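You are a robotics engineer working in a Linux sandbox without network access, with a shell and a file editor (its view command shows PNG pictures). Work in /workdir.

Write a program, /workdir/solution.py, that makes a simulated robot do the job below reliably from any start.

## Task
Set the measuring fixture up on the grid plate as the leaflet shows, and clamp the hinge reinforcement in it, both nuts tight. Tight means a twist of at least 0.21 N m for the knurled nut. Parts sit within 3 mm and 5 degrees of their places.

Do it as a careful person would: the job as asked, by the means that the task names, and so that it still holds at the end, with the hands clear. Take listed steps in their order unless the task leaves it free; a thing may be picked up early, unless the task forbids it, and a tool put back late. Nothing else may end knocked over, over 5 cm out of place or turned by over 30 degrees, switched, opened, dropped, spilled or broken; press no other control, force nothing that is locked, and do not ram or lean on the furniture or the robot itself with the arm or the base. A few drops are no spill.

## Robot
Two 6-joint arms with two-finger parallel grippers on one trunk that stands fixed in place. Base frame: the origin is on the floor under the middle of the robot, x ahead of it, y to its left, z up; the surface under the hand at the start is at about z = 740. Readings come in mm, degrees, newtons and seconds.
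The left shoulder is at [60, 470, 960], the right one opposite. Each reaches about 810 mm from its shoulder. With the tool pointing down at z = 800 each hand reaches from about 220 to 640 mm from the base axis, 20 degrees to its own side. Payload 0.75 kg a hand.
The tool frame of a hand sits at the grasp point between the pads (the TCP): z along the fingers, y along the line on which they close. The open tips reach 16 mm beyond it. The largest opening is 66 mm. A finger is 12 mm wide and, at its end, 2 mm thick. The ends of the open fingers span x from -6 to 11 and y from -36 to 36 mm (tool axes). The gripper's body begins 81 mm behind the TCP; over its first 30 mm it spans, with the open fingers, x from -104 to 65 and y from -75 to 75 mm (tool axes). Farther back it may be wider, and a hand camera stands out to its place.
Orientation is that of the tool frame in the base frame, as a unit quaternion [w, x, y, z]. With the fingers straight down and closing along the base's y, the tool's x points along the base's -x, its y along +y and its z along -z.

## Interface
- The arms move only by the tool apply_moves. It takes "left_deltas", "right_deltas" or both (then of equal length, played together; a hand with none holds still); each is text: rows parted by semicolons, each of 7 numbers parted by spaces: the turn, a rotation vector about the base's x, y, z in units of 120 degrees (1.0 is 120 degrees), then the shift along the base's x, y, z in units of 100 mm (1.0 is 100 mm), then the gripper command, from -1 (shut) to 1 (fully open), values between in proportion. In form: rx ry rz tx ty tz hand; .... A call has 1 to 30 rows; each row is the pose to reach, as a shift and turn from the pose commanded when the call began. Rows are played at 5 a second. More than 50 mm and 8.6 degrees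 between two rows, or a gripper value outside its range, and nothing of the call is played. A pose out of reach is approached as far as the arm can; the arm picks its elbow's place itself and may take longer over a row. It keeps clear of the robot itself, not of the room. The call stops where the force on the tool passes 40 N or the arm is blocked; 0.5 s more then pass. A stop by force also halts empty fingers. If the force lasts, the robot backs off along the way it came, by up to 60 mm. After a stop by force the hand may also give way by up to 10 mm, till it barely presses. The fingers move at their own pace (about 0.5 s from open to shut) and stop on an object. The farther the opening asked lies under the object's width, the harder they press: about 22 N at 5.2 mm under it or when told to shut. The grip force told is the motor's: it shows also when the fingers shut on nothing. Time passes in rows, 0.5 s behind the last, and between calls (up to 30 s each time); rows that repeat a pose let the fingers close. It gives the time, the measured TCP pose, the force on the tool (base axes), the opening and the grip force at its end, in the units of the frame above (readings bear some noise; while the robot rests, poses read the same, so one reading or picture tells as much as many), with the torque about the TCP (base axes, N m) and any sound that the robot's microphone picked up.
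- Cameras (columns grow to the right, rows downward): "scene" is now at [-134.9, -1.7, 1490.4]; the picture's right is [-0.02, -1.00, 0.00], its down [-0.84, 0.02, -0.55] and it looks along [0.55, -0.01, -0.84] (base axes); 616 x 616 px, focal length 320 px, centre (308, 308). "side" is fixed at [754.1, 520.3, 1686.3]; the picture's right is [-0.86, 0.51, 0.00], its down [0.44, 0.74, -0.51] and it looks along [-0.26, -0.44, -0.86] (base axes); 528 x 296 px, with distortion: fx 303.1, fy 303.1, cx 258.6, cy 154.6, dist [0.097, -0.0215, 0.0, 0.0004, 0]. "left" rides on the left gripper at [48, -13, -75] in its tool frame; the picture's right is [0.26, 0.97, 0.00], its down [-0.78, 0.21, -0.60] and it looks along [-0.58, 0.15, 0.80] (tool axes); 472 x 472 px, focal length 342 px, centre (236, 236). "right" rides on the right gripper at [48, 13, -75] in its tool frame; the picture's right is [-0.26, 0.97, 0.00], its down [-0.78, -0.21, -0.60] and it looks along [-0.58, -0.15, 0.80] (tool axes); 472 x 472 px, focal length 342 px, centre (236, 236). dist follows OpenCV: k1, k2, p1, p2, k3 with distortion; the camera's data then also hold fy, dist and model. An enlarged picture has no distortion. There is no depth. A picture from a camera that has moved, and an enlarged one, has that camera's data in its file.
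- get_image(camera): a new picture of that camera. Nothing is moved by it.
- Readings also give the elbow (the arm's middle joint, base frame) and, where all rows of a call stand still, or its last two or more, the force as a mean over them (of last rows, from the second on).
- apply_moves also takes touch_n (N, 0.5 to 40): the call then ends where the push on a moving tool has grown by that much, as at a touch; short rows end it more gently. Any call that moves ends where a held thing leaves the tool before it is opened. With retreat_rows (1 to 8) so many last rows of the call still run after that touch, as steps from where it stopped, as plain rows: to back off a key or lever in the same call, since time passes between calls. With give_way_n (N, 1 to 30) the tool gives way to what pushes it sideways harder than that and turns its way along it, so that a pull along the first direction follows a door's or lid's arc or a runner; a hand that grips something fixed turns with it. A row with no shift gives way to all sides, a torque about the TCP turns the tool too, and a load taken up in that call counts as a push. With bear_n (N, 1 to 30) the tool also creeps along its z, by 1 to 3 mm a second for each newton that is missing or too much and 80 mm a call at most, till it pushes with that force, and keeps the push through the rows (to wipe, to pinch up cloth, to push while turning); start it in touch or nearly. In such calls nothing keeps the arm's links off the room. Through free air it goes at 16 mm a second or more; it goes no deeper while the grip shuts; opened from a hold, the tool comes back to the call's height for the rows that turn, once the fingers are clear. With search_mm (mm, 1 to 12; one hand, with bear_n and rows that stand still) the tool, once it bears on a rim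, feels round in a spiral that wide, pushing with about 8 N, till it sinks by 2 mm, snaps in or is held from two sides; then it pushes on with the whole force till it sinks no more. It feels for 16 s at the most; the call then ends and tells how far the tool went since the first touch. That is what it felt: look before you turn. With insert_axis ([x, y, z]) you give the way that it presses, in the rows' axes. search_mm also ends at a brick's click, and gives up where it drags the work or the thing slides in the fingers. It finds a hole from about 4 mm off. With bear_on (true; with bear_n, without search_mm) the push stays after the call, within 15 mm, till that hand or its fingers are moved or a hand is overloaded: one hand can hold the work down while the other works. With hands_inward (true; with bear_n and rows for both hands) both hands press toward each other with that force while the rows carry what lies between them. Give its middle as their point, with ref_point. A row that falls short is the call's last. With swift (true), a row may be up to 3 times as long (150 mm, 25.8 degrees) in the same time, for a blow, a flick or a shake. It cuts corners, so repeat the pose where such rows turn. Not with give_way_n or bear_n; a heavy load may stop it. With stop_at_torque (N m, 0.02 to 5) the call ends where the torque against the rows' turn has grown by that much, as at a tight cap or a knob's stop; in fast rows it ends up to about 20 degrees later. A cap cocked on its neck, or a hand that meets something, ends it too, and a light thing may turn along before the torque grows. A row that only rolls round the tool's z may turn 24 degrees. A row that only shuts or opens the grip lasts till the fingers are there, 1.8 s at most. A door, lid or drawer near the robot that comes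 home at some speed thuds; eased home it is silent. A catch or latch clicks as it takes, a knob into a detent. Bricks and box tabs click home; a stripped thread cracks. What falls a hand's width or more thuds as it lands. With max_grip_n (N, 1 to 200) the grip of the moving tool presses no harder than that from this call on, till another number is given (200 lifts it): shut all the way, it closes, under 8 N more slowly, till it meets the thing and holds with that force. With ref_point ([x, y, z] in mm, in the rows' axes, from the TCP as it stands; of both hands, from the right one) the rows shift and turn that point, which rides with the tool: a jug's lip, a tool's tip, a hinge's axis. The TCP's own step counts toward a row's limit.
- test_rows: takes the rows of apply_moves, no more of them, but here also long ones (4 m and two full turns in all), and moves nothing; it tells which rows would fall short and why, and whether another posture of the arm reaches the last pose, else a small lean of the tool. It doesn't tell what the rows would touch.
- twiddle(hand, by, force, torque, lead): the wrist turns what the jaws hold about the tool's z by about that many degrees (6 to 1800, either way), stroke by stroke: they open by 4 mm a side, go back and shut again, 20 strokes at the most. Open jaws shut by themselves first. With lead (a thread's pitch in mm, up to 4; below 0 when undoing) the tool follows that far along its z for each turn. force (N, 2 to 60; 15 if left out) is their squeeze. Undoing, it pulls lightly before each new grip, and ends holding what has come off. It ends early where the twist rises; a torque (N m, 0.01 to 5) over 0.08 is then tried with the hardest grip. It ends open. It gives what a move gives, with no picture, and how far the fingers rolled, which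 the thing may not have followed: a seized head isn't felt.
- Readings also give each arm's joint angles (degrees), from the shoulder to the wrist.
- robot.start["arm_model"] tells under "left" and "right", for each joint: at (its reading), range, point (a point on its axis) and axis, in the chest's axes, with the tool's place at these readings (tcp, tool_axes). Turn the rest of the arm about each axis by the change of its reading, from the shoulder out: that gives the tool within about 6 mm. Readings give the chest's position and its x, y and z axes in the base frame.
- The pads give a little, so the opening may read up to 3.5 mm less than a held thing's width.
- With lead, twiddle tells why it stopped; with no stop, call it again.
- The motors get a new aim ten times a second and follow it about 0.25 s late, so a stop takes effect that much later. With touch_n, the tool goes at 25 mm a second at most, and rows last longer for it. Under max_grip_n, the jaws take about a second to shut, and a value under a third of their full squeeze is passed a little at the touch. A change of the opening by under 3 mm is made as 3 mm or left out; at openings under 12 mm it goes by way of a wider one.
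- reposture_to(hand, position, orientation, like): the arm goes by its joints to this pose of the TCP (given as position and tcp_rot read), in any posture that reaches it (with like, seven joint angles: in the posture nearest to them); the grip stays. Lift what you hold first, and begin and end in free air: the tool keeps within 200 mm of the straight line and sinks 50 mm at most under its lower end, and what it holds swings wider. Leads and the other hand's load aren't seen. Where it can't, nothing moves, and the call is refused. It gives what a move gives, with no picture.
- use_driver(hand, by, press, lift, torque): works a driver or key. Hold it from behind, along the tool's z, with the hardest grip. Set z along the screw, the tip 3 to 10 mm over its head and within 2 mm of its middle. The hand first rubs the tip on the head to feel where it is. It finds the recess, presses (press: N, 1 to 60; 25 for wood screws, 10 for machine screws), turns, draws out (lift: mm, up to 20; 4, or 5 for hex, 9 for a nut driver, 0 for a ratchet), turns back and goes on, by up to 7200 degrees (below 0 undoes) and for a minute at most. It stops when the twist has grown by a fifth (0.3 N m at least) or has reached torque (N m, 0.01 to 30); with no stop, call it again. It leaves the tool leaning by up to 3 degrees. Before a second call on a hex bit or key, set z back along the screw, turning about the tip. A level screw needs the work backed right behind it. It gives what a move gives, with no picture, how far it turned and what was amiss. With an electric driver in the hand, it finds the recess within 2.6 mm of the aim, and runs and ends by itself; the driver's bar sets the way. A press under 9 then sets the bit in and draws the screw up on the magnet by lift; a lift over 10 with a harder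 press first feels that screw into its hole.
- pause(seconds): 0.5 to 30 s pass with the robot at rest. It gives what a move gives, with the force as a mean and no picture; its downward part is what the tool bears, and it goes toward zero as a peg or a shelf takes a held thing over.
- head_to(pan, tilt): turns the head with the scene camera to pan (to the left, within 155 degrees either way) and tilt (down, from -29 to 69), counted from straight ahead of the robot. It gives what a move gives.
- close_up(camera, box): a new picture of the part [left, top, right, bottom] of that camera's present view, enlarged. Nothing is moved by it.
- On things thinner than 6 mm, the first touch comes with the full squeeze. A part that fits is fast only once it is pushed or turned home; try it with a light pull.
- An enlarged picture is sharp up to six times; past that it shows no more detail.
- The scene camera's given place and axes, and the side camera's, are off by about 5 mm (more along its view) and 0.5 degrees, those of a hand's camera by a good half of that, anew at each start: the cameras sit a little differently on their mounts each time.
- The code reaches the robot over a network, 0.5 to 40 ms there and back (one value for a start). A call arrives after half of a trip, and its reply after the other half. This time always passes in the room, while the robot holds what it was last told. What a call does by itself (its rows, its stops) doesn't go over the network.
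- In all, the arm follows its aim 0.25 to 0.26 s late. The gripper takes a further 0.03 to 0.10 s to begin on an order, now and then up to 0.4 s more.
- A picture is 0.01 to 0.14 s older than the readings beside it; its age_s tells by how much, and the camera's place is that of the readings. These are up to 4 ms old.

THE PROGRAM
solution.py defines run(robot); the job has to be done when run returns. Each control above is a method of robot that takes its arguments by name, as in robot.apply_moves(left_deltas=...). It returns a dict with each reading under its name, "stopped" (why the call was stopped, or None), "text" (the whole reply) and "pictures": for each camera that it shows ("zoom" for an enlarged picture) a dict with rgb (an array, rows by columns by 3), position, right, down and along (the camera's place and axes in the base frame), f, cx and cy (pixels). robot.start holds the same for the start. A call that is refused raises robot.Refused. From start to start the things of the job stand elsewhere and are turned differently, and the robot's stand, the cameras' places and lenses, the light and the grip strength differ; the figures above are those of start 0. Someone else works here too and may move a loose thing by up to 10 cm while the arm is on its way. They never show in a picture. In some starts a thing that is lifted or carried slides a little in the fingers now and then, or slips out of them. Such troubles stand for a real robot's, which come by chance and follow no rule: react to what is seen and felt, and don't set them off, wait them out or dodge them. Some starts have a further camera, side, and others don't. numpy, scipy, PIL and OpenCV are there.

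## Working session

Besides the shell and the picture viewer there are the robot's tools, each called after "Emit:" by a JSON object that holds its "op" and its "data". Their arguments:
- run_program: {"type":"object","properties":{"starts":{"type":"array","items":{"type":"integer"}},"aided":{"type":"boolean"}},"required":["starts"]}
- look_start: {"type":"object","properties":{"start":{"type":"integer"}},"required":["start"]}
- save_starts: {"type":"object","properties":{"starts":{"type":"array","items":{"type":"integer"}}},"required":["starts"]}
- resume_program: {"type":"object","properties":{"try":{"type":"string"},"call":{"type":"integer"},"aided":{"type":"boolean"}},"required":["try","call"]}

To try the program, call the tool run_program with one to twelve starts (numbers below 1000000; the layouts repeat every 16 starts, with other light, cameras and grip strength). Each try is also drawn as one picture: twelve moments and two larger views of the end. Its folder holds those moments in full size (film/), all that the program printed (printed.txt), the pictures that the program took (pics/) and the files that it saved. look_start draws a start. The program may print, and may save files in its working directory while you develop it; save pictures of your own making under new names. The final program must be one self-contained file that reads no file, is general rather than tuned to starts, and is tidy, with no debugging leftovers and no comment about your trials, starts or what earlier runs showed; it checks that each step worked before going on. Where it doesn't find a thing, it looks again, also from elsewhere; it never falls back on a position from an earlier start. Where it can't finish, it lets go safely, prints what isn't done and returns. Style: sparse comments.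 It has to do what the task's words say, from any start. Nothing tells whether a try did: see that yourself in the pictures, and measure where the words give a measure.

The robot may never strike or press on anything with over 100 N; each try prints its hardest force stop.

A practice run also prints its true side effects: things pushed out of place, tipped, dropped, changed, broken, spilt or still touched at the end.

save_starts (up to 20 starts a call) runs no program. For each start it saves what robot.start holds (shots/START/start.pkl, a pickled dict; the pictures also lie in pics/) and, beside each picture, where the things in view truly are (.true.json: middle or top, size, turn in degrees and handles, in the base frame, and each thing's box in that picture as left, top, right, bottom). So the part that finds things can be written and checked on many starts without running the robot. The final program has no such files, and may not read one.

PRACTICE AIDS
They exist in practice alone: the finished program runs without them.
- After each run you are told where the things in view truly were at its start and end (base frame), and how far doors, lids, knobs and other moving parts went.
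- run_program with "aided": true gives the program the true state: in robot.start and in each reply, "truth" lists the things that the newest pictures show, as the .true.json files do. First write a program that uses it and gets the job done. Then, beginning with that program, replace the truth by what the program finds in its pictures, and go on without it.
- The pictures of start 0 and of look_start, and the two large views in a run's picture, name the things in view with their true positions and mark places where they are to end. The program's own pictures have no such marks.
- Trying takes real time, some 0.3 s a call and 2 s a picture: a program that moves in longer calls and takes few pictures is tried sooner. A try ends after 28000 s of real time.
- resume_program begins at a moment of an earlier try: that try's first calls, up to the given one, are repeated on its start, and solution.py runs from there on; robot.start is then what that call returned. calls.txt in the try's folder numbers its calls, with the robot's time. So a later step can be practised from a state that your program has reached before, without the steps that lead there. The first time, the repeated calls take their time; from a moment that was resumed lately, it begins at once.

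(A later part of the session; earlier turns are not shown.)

Emit:
{"op": "run_program", "data": {"starts": [2]}}

```text
start 2: the program ran to its end; ended at 122 s after 118 calls; force stops 0; side effects: none; picture: runs/010_start2/film.png
truly, at the start (base frame, mm): short gold column middle [749.0, 346.0, 762.0], turned -12.0 degrees; locating pin middle [452.0, 515.0, 749.0], turned -172.0 degrees; short gold column middle [360.0, 295.0, 762.0], turned -90.0 degrees; rest pad middle [353.0, 412.0, 750.0], turned -76.0 degrees; tall blue column middle [324.0, 155.0, 772.0], turned -90.0 degrees; locating pin middle [568.0, 233.0, 757.0], turned -25.0 degrees; tall blue column middle [308.0, 222.0, 772.0], turned 164.0 degrees; rest pad middle [349.0, 371.0, 750.0], turned -153.0 degrees; reference sphere middle [547.0, 301.0, 751.0], turned -176.0 degrees; reference sphere middle [748.0, 288.0, 776.0], turned 117.0 degrees; hinge reinforcement middle [617.0, -255.0, 755.0], turned -147.0 degrees; short black spacer middle [551.0, -125.0, 761.0], turned 51.0 degrees; clamp finger middle [403.0, -167.0, 745.0], turned -165.0 degrees; long white spacer middle [499.0, -387.0, 771.0], turned 66.0 degrees; clamp finger middle [436.0, -343.0, 745.0], turned -17.0 degrees; knurled nut middle [350.0, -22.0, 748.0], turned -154.0 degrees
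truly, at the end (base frame, mm): short gold column middle [749.0, 346.0, 762.0], turned -12.0 degrees; locating pin middle [452.0, 515.0, 749.0], turned -172.0 degrees; short gold column middle [360.0, 295.0, 762.0], turned -90.0 degrees; rest pad middle [353.0, 412.0, 750.0], turned -76.0 degrees; tall blue column middle [324.0, 155.0, 772.0], turned -90.0 degrees; locating pin middle [568.0, 233.0, 757.0], turned -25.0 degrees; tall blue column middle [308.0, 222.0, 772.0], turned 164.0 degrees; rest pad middle [349.0, 371.0, 750.0], turned -153.0 degrees; reference sphere middle [547.0, 301.0, 751.0], turned -176.0 degrees; reference sphere middle [748.0, 288.0, 776.0], turned 117.0 degrees; hinge reinforcement middle [617.0, -255.0, 755.0], turned -147.0 degrees; short black spacer middle [551.0, -125.0, 761.0], turned 51.0 degrees; clamp finger middle [403.0, -167.0, 745.0], turned -165.0 degrees; long white spacer middle [499.0, -387.0, 771.0], turned 66.0 degrees; clamp finger middle [436.0, -343.0, 745.0], turned -17.0 degrees; knurled nut middle [350.0, -22.0, 748.0], turned -154.0 degrees
0 1 {} mean [0.11 0.05 0.03] std [0.06 0.06 0.12] 0.7 [ 0.   0.1 -0.   0.1  0.1  0.1 -0.   0.1  0.1 -0.1]
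0.04 1 {} mean [-0.01  0.12 -0.08] std [0.04 0.21 0.09] 0.7 [ 0.7  0.1  0.   0.1  0.   0.1  0.1  0.   0.1 -0. ]
0.15 1 {} mean [ 0.06  0.27 -0.  ] std [0.08 0.26 0.08] 0.7 [0.6 0.  0.5 0.1 0.1 0.8 0.3 0.  0.1 0.4]
0.4 1 {} mean [-0.02  0.46 -0.03] std [0.06 0.5  0.14] 0.7 [0.1 1.5 0.1 0.1 0.1 0.7 0.1 0.9 0.1 1. ]
1 1 {} mean [-0.03  0.94 -0.05] std [0.06 0.81 0.11] 0.7 [0.1 2.5 0.1 1.4 0.1 1.6 1.2 1.4 1.2 0. ]
2.5 1 {} mean [0.02 2.45 0.02] std [0.15 0.52 0.12] 0.7 [3.5 2.1 2.5 2.6 2.5 1.6 3.2 2.  2.2 2.3]
1 8 {} mean [-0.06  1.06 -0.12] std [0.13 0.43 0.12] 2.1 [1.6 1.6 1.  1.  0.8 0.2 1.5 0.6 1.4 0.9]
1 1 {'touch_n': 30} mean [-0.02  0.92 -0.01] std [0.08 0.57 0.11] 0.7 [1.8 0.1 0.7 1.5 0.1 1.5 0.6 1.2 0.6 1. ]
4 8 {} mean [-0.03  4.06  0.09] std [0.13 0.63 0.23] 2.1 [4.5 4.3 3.6 3.  4.8 5.  3.2 3.6 4.3 4.2]
```

```bash
cd /workdir && ls -la . src dev runs tmp | head -120 && wc -l src/*.py dev/*.py
```

```text
.:
total 124
drwxr-xr-x  9 agent agent  4096 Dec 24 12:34 .
drwxr-xr-x 22 root  root   4096 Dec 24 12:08 ..
drwxr-xr-x  2 agent agent  4096 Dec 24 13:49 dev
drwxr-xr-x  2 agent agent  4096 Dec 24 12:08 pics
drwxr-xr-x 26 agent agent  4096 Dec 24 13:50 runs
drwxr-xr-x 18 agent agent  4096 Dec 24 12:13 shots
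-rw-r--r--  1 agent agent 85826 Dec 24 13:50 solution.py
drwxr-xr-x  2 agent agent  4096 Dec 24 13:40 src
drwxr-xr-x  3 agent agent  4096 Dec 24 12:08 start0
drwxr-xr-x  2 agent agent  4096 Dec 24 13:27 tmp
-rw-r--r--  1 agent agent   544 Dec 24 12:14 tools_m.py

dev:
total 192
drwxr-xr-x 2 agent agent 4096 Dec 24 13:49 .
drwxr-xr-x 9 agent agent 4096 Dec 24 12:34 ..
-rw-r--r-- 1 agent agent  714 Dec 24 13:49 a9.py
-rw-r--r-- 1 agent agent 4620 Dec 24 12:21 an1.py
-rw-r--r-- 1 agent agent 1683 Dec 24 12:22 an2.py
-rw-r--r-- 1 agent agent 1591 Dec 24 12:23 an3.py
-rw-r--r-- 1 agent agent 1404 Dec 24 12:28 an4.py
-rw-r--r-- 1 agent agent  418 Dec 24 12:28 an5.py
-rw-r--r-- 1 agent agent 2495 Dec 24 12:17 base0.py
-rw-r--r-- 1 agent agent  345 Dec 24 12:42 build.py
-rw-r--r-- 1 agent agent 1182 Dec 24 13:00 cal5.py
-rw-r--r-- 1 agent agent 1303 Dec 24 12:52 cal7.py
-rw-r--r-- 1 agent agent 2732 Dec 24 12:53 cal8.py
-rw-r--r-- 1 agent agent 1177 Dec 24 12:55 cal9.py
-rw-r--r-- 1 agent agent 1505 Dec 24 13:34 col.py
-rw-r--r-- 1 agent agent 2483 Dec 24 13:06 dims.py
-rw-r--r-- 1 agent agent  980 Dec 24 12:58 f1.py
-rw-r--r-- 1 agent agent 1181 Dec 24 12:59 f2.py
-rw-r--r-- 1 agent agent  661 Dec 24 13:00 g1.py
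-rw-r--r-- 1 agent agent 3326 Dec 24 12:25 kin0.py
-rw-r--r-- 1 agent agent  725 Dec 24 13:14 leaf.py
-rw-r--r-- 1 agent agent 4309 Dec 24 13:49 lib.py
-rw-r--r-- 1 agent agent  258 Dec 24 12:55 m4.py
-rw-r--r-- 1 agent agent  316 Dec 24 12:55 m5.py
-rw-r--r-- 1 agent agent 1590 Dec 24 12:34 meas1.py
-rw-r--r-- 1 agent agent  547 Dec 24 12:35 meas2.py
-rw-r--r-- 1 agent agent  270 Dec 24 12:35 meas3.py
-rw-r--r-- 1 agent agent 1815 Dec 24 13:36 p1.py
-rw-r--r-- 1 agent agent 1821 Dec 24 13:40 rec.py
-rw-r--r-- 1 agent agent 1620 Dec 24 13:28 s1.py
-rw-r--r-- 1 agent agent  930 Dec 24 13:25 s2.py
-rw-r--r-- 1 agent agent  959 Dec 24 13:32 s3.py
-rw-r--r-- 1 agent agent  560 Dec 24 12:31 sheet.py
-rw-r--r-- 1 agent agent  314 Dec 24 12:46 v1.py
-rw-r--r-- 1 agent agent  474 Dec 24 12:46 v2.py
-rw-r--r-- 1 agent agent  282 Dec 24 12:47 v3.py
-rw-r--r-- 1 agent agent  725 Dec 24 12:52 v4.py
-rw-r--r-- 1 agent agent  245 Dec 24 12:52 v5.py
-rw-r--r-- 1 agent agent  301 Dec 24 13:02 v6.py
-rw-r--r-- 1 agent agent  856 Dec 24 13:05 v7.py
-rw-r--r-- 1 agent agent 1041 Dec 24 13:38 why.py
-rw-r--r-- 1 agent agent 3786 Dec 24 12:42 x6.py
-rw-r--r-- 1 agent agent 4239 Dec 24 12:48 x7.py
-rw-r--r-- 1 agent agent 1688 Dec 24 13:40 x8.py
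-rw-r--r-- 1 agent agent  778 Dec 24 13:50 x9.py

runs:
total 104
drwxr-xr-x 26 agent agent 4096 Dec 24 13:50 .
drwxr-xr-x  9 agent agent 4096 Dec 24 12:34 ..
drwxr-xr-x  4 agent agent 4096 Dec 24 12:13 002_start0
drwxr-xr-x  4 agent agent 4096 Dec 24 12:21 003_start0
drwxr-xr-x  4 agent agent 4096 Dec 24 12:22 003_start1
drwxr-xr-x  4 agent agent 4096 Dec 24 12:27 004_start0
drwxr-xr-x  4 agent agent 4096 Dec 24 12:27 004_start3
drwxr-xr-x  4 agent agent 4096 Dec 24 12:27 004_start7
drwxr-xr-x  4 agent agent 4096 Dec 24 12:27 004_start9
drwxr-xr-x  4 agent agent 4096 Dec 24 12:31 005_start0
drwxr-xr-x  4 agent agent 4096 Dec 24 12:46 006_start14
drwxr-xr-x  4 agent agent 4096 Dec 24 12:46 006_start2
drwxr-xr-x  4 agent agent 4096 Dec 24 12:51 007_start0
drwxr-xr-x  4 agent agent 4096 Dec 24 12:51 007_start1
drwxr-xr-x  4 agent agent 4096 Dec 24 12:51 007_start10
drwxr-xr-x  4 agent agent 4096 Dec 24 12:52 007_start11
drwxr-xr-x  4 agent agent 4096 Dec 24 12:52 007_start12
drwxr-xr-x  4 agent agent 4096 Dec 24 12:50 007_start13
drwxr-xr-x  4 agent agent 4096 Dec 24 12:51 007_start15
drwxr-xr-x  4 agent agent 4096 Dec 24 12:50 007_start4
drwxr-xr-x  4 agent agent 4096 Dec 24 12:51 007_start7
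drwxr-xr-x  4 agent agent 4096 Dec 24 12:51 007_start9
drwxr-xr-x  4 agent agent 4096 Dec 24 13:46 008_start0
drwxr-xr-x  4 agent agent 4096 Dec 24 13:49 009_start0
drwxr-xr-x  4 agent agent 4096 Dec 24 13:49 009_start1
drwxr-xr-x  4 agent agent 4096 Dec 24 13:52 010_start2

src:
total 104
drwxr-xr-x 2 agent agent  4096 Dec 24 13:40 .
drwxr-xr-x 9 agent agent  4096 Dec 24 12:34 ..
-rw-r--r-- 1 agent agent  8129 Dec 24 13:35 a_core.py
-rw-r--r-- 1 agent agent  9542 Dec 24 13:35 b_plate.py
-rw-r--r-- 1 agent agent  8520 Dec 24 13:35 c_arm.py
-rw-r--r-- 1 agent agent 11255 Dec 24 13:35 d_shapes.py
-rw-r--r-- 1 agent agent  6024 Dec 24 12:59 e_fit.py
-rw-r--r-- 1 agent agent 11687 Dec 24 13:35 f_find.py
-rw-r--r-- 1 agent agent 14678 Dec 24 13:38 g_plan.py
-rw-r--r-- 1 agent agent  7182 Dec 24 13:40 h_cell.py
-rw-r--r-- 1 agent agent  6206 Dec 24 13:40 i_work.py

tmp:
total 326844
drwxr-xr-x 2 agent agent      4096 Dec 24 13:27 .
drwxr-xr-x 9 agent agent      4096 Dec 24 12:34 ..
-rw-r--r-- 1 agent agent     59406 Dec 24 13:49 a.png
-rw-r--r-- 1 agent agent   3619825 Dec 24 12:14 all.png
-rw-r--r-- 1 agent agent    648416 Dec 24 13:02 b.png
-rw-r--r-- 1 agent agent  21889221 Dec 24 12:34 cal5.pkl
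-rw-r--r-- 1 agent agent    156314 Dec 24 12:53 cal7.pkl
-rw-r--r-- 1 agent agent      9139 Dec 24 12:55 cal9.pkl
-rw-r--r-- 1 agent agent 308224752 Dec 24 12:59 chips.pkl
-rw-r--r-- 1 agent agent     46275 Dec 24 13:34 layouts.pkl
   233 src/a_core.py
   207 src/b_plate.py
   186 src/c_arm.py
   212 src/d_shapes.py
   110 src/e_fit.py
   209 src/f_find.py
   289 src/g_plan.py
   152 src/h_cell.py
   122 src/i_work.py
    10 dev/a9.py
    89 dev/an1.py
    26 dev/an2.py
    26 dev/an3.py
    26 dev/an4.py
    10 dev/an5.py
    48 dev/base0.py
     5 dev/build.py
    22 dev/cal5.py
    20 dev/cal7.py
    42 dev/cal8.py
    18 dev/cal9.py
    22 dev/col.py
    39 dev/dims.py
    19 dev/f1.py
    23 dev/f2.py
    12 dev/g1.py
    59 dev/kin0.py
    12 dev/leaf.py
    67 dev/lib.py
     7 dev/m4.py
     7 dev/m5.py
    20 dev/meas1.py
     8 dev/meas2.py
     6 dev/meas3.py
    19 dev/p1.py
    36 dev/rec.py
    21 dev/s1.py
    16 dev/s2.py
    14 dev/s3.py
     9 dev/sheet.py
     6 dev/v1.py
     9 dev/v2.py
     7 dev/v3.py
    11 dev/v4.py
     6 dev/v5.py
     8 dev/v6.py
    14 dev/v7.py
    10 dev/why.py
    48 dev/x6.py
    54 dev/x7.py
    23 dev/x8.py
     9 dev/x9.py
  2683 total
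```

```bash
cd /workdir && cat src/a_core.py src/c_arm.py
```

```text
"""Sets up the measuring fixture on the grid plate and clamps the hinge reinforcement in it."""
import copy
import functools
import itertools
from dataclasses import dataclass

import cv2
import numpy as np
from scipy.optimize import least_squares
from scipy.spatial import ConvexHull
from scipy.spatial.transform import Rotation

cv2.setNumThreads(1)

# ---------------------------------------------------------------- geometry (mm, degrees)

UP = np.array([0.0, 0.0, 1.0])
DOWN = np.diag([-1.0, 1.0, -1.0])
TABLE = 740.0


def rx(deg):
    c, s = np.cos(np.radians(deg)), np.sin(np.radians(deg))
    return np.array([[1, 0, 0], [0, c, -s], [0, s, c]])


def ry(deg):
    c, s = np.cos(np.radians(deg)), np.sin(np.radians(deg))
    return np.array([[c, 0, s], [0, 1, 0], [-s, 0, c]])


def rz(deg):
    c, s = np.cos(np.radians(deg)), np.sin(np.radians(deg))
    return np.array([[c, -s, 0], [s, c, 0], [0, 0, 1]])


def turn(vector):
    return cv2.Rodrigues(np.radians(np.asarray(vector, float)))[0]


def turn_of(R):
    return Rotation.from_matrix(R).as_rotvec(degrees=True)


def norm(v):
    return np.linalg.norm(v, axis=-1)


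def unit(v):
    return v / np.maximum(norm(v), 1e-9)[..., None]


def wrap(deg):
    return (deg + 180) % 360 - 180


def heading(v):
    return np.degrees(np.arctan2(v[1], v[0]))


def between(a, b):
    """The shortest turn that takes direction a to direction b."""
    axis = np.cross(a, b)
    return turn(unit(axis) * np.degrees(np.arctan2(norm(axis), a @ b)))


def orthonormal(M):
    u, _, v = np.linalg.svd(M)
    return u @ v


class Pose:
    def __init__(self, p=(0, 0, 0), R=None):
        self.p = np.array(p, float)
        self.R = np.eye(3) if R is None else R

    def __mul__(self, other):
        return Pose(self.p + self.R @ other.p, self.R @ other.R)

    def __call__(self, points):
        return np.asarray(points, float) @ self.R.T + self.p

    def inv(self):
        return Pose(-self.R.T @ self.p, self.R.T)

    def local(self, points):
        return (np.asarray(points, float) - self.p) @ self.R

    def shifted(self, by):
        return Pose(self.p + by, self.R)

    def raised(self, by):
        return Pose(self.p + UP * by, self.R)

    def turned(self, R, about):
        return Pose(about + R @ (self.p - about), R @ self.R)

    def nudged(self, v):
        """Moved by a shift v[:3] and a turn v[3:], both in its own axes."""
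        return self * Pose(v[:3], turn(v[3:]))

    @property
    def yaw(self):
        return heading(self.R[:, 0])

    @property
    def lean(self):
        return np.degrees(np.arccos(np.clip(self.R[2, 2], -1, 1)))


# ---------------------------------------------------------------- the arms' kinematics

SIDE = {"left": 1.0, "right": -1.0}
SHOULDER = {h: np.array([60.0, 470.0 * s, 960.0]) for h, s in SIDE.items()}
UPPER_ARM, FOREARM, HAND = np.array([59.55, 0.0, 300.0]), 300.0, 199.74
FLANGE = np.array([[0.0, 0, 1], [0, 1, 0], [-1, 0, 0]])
CAMERA = {h: Pose([48.0, -12.6 * s, -74.6],
                  orthonormal(np.array([[0.2561 * s, -0.776, -0.5764],
                                        [0.9666, 0.206 * s, 0.1524 * s],
                                        [0.0, -0.5962, 0.8028]])))
          for h, s in SIDE.items()}


def chain(hand, q):
    """The tool's pose, and a point on each joint's axis with that axis."""
    s, base = SIDE[hand], SHOULDER[hand]
    R1 = rz(-s * q[0])
    R2 = R1 @ ry(q[1])
    R3 = R2 @ ry(q[2] - 90)
    R4 = R3 @ rx(-s * q[3])
    R5 = R4 @ ry(q[4])
    elbow = base + R2 @ UPPER_ARM
    wrist = elbow + FOREARM * R3[:, 0]
    tool = Pose(wrist + HAND * R5[:, 0], R5 @ rx(-s * q[5]) @ FLANGE)
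    axes = np.array([-s * UP, R1[:, 1], R1[:, 1], -s * R3[:, 0], R4[:, 1], -s * R5[:, 0]])
    return tool, np.array([base, base, elbow, elbow, wrist, wrist]), axes


def fk(hand, q):
    return chain(hand, q)[0]


def ik(hand, p, R):
    """Joint angles, elbow up and wrist bent down, for one or many poses; out of reach the arm is straight."""
    s, w = SIDE[hand], p - HAND * R[..., 2] - SHOULDER[hand]
    a, offset = norm(UPPER_ARM), np.arctan2(UPPER_ARM[0], UPPER_ARM[2])
    c = np.clip(((w * w).sum(-1) - a * a - FOREARM ** 2) / (2 * a * FOREARM), -1, 1)
    q1, q3 = np.arctan2(w[..., 1], w[..., 0]), np.arccos(c) + offset
    q2 = np.arctan2(norm(w[..., :2]), w[..., 2]) - np.arctan2(FOREARM * np.sqrt(1 - c * c), a + FOREARM * c) - offset
    rise = q2 + q3
    forward = np.stack([np.cos(q1) * np.sin(rise), np.sin(q1) * np.sin(rise), np.cos(rise)], -1)
    across = np.stack([-np.sin(q1), np.cos(q1), 0 * q1], -1)
    M = np.stack([forward, across, np.cross(forward, across)], -2) @ R @ FLANGE.T
    return np.degrees(np.stack([-s * q1, q2, q3, -s * np.arctan2(M[..., 1, 0], -M[..., 2, 0]),
                                np.arccos(np.clip(M[..., 0, 0], -1, 1)), -s * np.arctan2(M[..., 0, 1], M[..., 0, 2])], -1))


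def jacobian(hand, q):
    """Shift (mm) and turn (degrees) of the tool for one degree of each joint."""
    tool, points, axes = chain(hand, q)
    return np.vstack([np.radians(np.cross(axes, tool.p - points)).T, axes.T])


def gravity_torques(hand, q):
    tool, points, axes = chain(hand, q)
    base, elbow, wrist = points[0], points[2], points[4]
    x, z = tool.R[:, 0], tool.R[:, 2]
    centres = np.array([base + 0.73 * (elbow - base), elbow + 0.35 * (wrist - elbow),
                        elbow + 0.84 * (wrist - elbow), wrist + 47 * z,
                        wrist + 95 * z - 34 * x, wrist + 150 * z])
    masses = np.array([0.79, 0.32, 0.41, 0.115, 0.42, 0.17])
    carried = np.array([1, 2, 3, 4, 5, 5])[None, :] >= np.arange(6)[:, None]
    levers = ((centres[None] - points[:, None]) * (carried * masses)[..., None]).sum(1)
    return (np.cross(levers, -0.00981 * UP) * axes).sum(1)


def read_pose(reply, hand):
    w, x, y, z = reply[hand + "_tcp_rot"]
    return Pose(reply[hand + "_position"], Rotation.from_quat([x, y, z, w]).as_matrix())


def read_joints(reply, hand):
    """The joint readings, sharpened by the finer reading of the tool's place."""
    q = np.delete(np.array(reply[hand + "_joint angles"], float), 2)
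    seen, have = read_pose(reply, hand), fk(hand, q)
    miss = np.r_[seen.p - have.p, turn_of(seen.R @ have.R.T)]
    weights = 1 / np.array([0.1, 0.1, 0.1, 0.05, 0.05, 0.05])
    A = np.vstack([jacobian(hand, q) * weights[:, None], np.eye(6) / 0.05])
    return q + np.linalg.lstsq(A, np.r_[miss * weights, np.zeros(6)], rcond=None)[0]


def tool_axes(azimuth, tilt):
    """Fingers down, then tipped by tilt toward the azimuth; they close level."""
    return rz(azimuth) @ ry(-tilt) @ DOWN


def azimuth_from(hand, point):
    return heading(np.asarray(point) - SHOULDER[hand])


# ---------------------------------------------------------------- pictures

class View:
    """A picture with the pose of its camera (x right, y down, z along)."""

    def __init__(self, picture):
        self.rgb = np.asarray(picture["rgb"])[..., :3]
        self.f = float(picture["f"])
        self.centre = np.array([picture["cx"], picture["cy"]], float) - 0.5
        self.size = np.array(self.rgb.shape[1::-1])
        axes = np.column_stack([picture["right"], picture["down"], picture["along"]])
        self.pose = Pose(picture["position"], orthonormal(axes))

    def project(self, points, pose=None):
        X = (pose or self.pose).local(points)
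        return self.centre + self.f * X[..., :2] / np.maximum(X[..., 2:], 1.0)

    def rays(self, uv):
        xy = (np.asarray(uv, float) - self.centre) / self.f
        return np.concatenate([xy, np.ones_like(xy[..., :1])], -1) @ self.pose.R.T

    def on_level(self, uv, z):
        d = self.rays(uv)
        return self.pose.p + d * ((z - self.pose.p[2]) / np.minimum(d[..., 2], -1e-6))[..., None]

    def inside(self, uv, margin=0):
        return ((uv >= margin) & (uv <= self.size - 1 - margin)).all(-1)


def sample(image, uv):
    flat = np.asarray(uv, np.float32).reshape(-1, uv.shape[-2], 2)
    values = cv2.remap(image, flat, None, cv2.INTER_LINEAR, borderMode=cv2.BORDER_REPLICATE)
    return values.reshape(uv.shape[:-1] + image.shape[2:])


# ---------------------------------------------------------------- moving the soft arms

LIMITS = np.array([[-165, 165], [-98, 66], [38, 170], [-165, 165], [9, 120], [-168, 168]], float)
PLAY = np.array([0.22, 0.56, 0.55, 0.3, 0.36, 0.3])
SAG = np.array([0, -0.198, -0.1, -1, -0.5, 0])
OPEN = 66.0


class Trouble(Exception):
    """A step did not go as planned."""


def within_limits(q):
    return ((q >= LIMITS[:, 0]) & (q <= LIMITS[:, 1])).all(-1)


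def strain(q):
    """How awkward a posture is; endless beyond the limits."""
    elbow, roll, pitch, spin = np.moveaxis(q[..., 2:], -1, 0)
    cost = ((np.maximum(60 - elbow, 0) / 17) ** 2 + (np.maximum(30 - pitch, 0) / 16) ** 2
            + (np.maximum(pitch - 95, 0) / 25) ** 2 + (roll / 90) ** 2 + (spin / 140) ** 2)
    return np.where(within_limits(q), cost, np.inf)


def joint_line(hand, start, goal, step=40.0):
    """Joint angles from start to goal, eased in and out, about step mm a row at most."""
    probe = [fk(hand, start + (goal - start) * t) for t in np.linspace(0, 1, 7)]
    length = max(max(norm(b.p - a.p), 5.4 * norm(turn_of(b.R @ a.R.T))) for a, b in zip(probe, probe[1:]))
    count = int(np.ceil(max(6 * length, 4 * abs(goal - start).max(), 1) / step))
    paces = np.r_[0.5, np.ones(count - 1), 0.5] if count > 1 else np.ones(1)
    return [start + (goal - start) * t for t in np.cumsum(paces) / paces.sum()]


class Arm:
    """One arm. Its commands lead the wanted joint angles by the joints' friction and sag."""

    def __init__(self, rig, hand):
        self.rig, self.hand = rig, hand
        self.opening = OPEN
        self.bias = np.zeros(6)
        self.read(rig.robot.start)
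        self.aim = fk(hand, self.q)

    def read(self, reply):
        self.q = read_joints(reply, self.hand)
        self.gap = float(reply[self.hand + "_finger_gap"])
        self.squeeze = float(reply[self.hand + "_grasp_force"])

    @property
    def tool(self):
        return self.rig.calibration.tool(self.hand, self.q)

    def joints(self, pose):
        q = self.rig.calibration.joints(self.hand, pose)
        return q if within_limits(q) else None

    def lead(self, q, way):
        torques = gravity_torques(self.hand, q)
        return q + SAG * torques + way * (PLAY + [0, 0.088 * torques[1], 0, 0, 0, 0]) + self.bias

    def anchor(self, q=None):
        """Goes by the joints to q, which also makes the commanded pose known again."""
        q = self.lead(self.q if q is None else q, 0)
        self.aim = fk(self.hand, q)
        x, y, z, w = Rotation.from_matrix(self.aim.R).as_quat()
        self.rig.call("reposture_to", hand=self.hand, position=self.aim.p.tolist(),
                      orientation=[float(w), float(x), float(y), float(z)], like=np.insert(q, 2, 0).tolist())

    def play(self, commands, openings=None, **options):
        """Plays joint commands as rows; returns why the robot stopped, or None."""
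        rows, last = [], self.aim
        for k, q in enumerate(commands):
            pose = fk(self.hand, q)
            spin = turn_of(pose.R @ last.R.T)
            count = max(1, int(np.ceil(max(norm(pose.p - last.p) / 49, norm(spin) / 8.4))))
            opening = self.opening if openings is None else openings[k]
            rows += [(Pose(last.p + (pose.p - last.p) * t, turn(spin * t) @ last.R), opening)
                     for t in np.arange(1, count + 1) / count]
            last = pose
        for k in range(0, len(rows), 30):
            text = "; ".join(" ".join(f"{v:.6f}" for v in (*turn_of(pose.R @ self.aim.R.T) / 120,
                                                           *(pose.p - self.aim.p) / 100, 2 * opening / OPEN - 1))
                             for pose, opening in rows[k:k + 30])
            reply = self.rig.call("apply_moves", **{self.hand + "_deltas": text}, **options)
            self.aim, self.opening = rows[k:k + 30][-1]
            if reply["stopped"]:
                self.aim = fk(self.hand, self.q)
                return reply["stopped"]
        return None

    def commands(self, path, start=None):
        at, commands = self.q.copy() if start is None else start.copy(), []
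        way = np.zeros(6)
        for q in path:
            moving = abs(q - at) > 0.03
            way, at = np.where(moving, np.sign(q - at), way), np.where(moving, q, at)
            commands.append(self.lead(q, way))
        return commands

    def follow(self, path, **options):
        return self.play(self.commands(path), **options)

    def line(self, goal, step=12.0, start=None):
        """Joint angles along the straight way of the tool to the goal, or None out of reach."""
        start = start or self.tool
        spin = turn_of(goal.R @ start.R.T)
        count = int(np.ceil(max(norm(goal.p - start.p), 4 * norm(spin), 0.1) / step))
        path = [self.joints(Pose(start.p + (goal.p - start.p) * t, turn(spin * t) @ start.R))
                for t in np.arange(1, count + 1) / count]
        return None if any(q is None for q in path) else path

    def rest(self):
        """The command that leaves each joint in the middle of its friction."""
        return self.lead(self.q, 0)

    def settle(self, goal, within=0.5, tries=8, point=(0, 0, 0), upright=0.5, slack=1.0):
        """Brings a point of the tool to its place in the goal pose, moving as few joints as it can."""
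        push = np.zeros(6)
        for attempt in range(tries + 1):
            tool = self.tool
            miss, spin = goal(point) - tool(point), turn_of(goal.R @ tool.R.T)
            if (norm(miss[:2]) < within and abs(miss[2]) < slack and norm(spin) < 2 * upright) or attempt == tries:
                return norm(miss[:2])
            J = jacobian(self.hand, self.q)
            J[:3] += np.radians(np.cross(J[3:].T, tool.R @ point)).T
            A = J * np.array([1 / within, 1 / within, 1 / slack] + [0.6 / upright] * 3)[:, None]
            b = np.r_[miss[:2] / within, miss[2] / slack, 0.6 * spin / upright]
            options = []
            for chosen in itertools.product((0, 1), repeat=6):
                change = np.linalg.lstsq(A * chosen, b, rcond=1e-6)[0]
                options.append((norm(A @ change - b) ** 2 + 0.25 * sum(chosen) + 0.1 * change @ change, change))
            change = min(options[1:], key=lambda option: option[0])[1]
            way, before = np.sign(change) * (abs(change) > 1e-6), self.q
            push = np.where(push * way > 0, push, 0)
            if self.play([self.lead(before + change, way) + push] * 2 + [self.lead(before + change, 0)]):
                raise Trouble("the arm was stopped")
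            push += 0.6 * (before + change - self.q) * abs(way)

    def grip(self, opening, **options):
        self.play([self.rest()] * 3, [opening] * 3, **options)


class Rig:
    """The robot with its two arms and its cameras."""

    def __init__(self, robot):
        self.robot = robot
        self.calibration = Calibration(Pose())
        self.arms = {hand: Arm(self, hand) for hand in SIDE}
        self.lenses = {name: View(picture) for name, picture in robot.start["pictures"].items()}

    def call(self, name, **arguments):
        reply = getattr(self.robot, name)(**arguments)
        if "left_position" in reply:
            for arm in self.arms.values():
                arm.read(reply)
        return reply

    def camera(self, name):
        if name in SIDE:
            return self.arms[name].tool * self.calibration.mount(name)
        return self.lenses[name].pose

    def picture(self, name):
        view = View(self.call("get_image", camera=name)["pictures"][name])
        if name in SIDE:
            view.pose = self.camera(name)
        return view

    def close_up(self, name, points, margin=10.0, most=6.0):
        """An enlarged picture of what lies within margin mm of the points."""
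        lens, pose = self.lenses[name], self.camera(name)
        points = np.reshape(points, (-1, 3))
        uv = lens.project(points, pose)
        extra = margin * lens.f / max(pose.local(points)[:, 2].min(), 30)
        side = lens.size.min()
        half = np.clip(np.ptp(uv, axis=0).max() / 2 + extra, side / most / 2, side / 2)
        if half > 0.45 * side and name in SIDE:
            return self.picture(name)
        middle = np.clip((uv.min(0) + uv.max(0)) / 2 + 0.5, half, lens.size - half)
        reply = self.call("close_up", camera=name, box=np.r_[middle - half, middle + half].tolist())
        view = View(reply["pictures"]["zoom"])
        view.pose = pose
        return view
```

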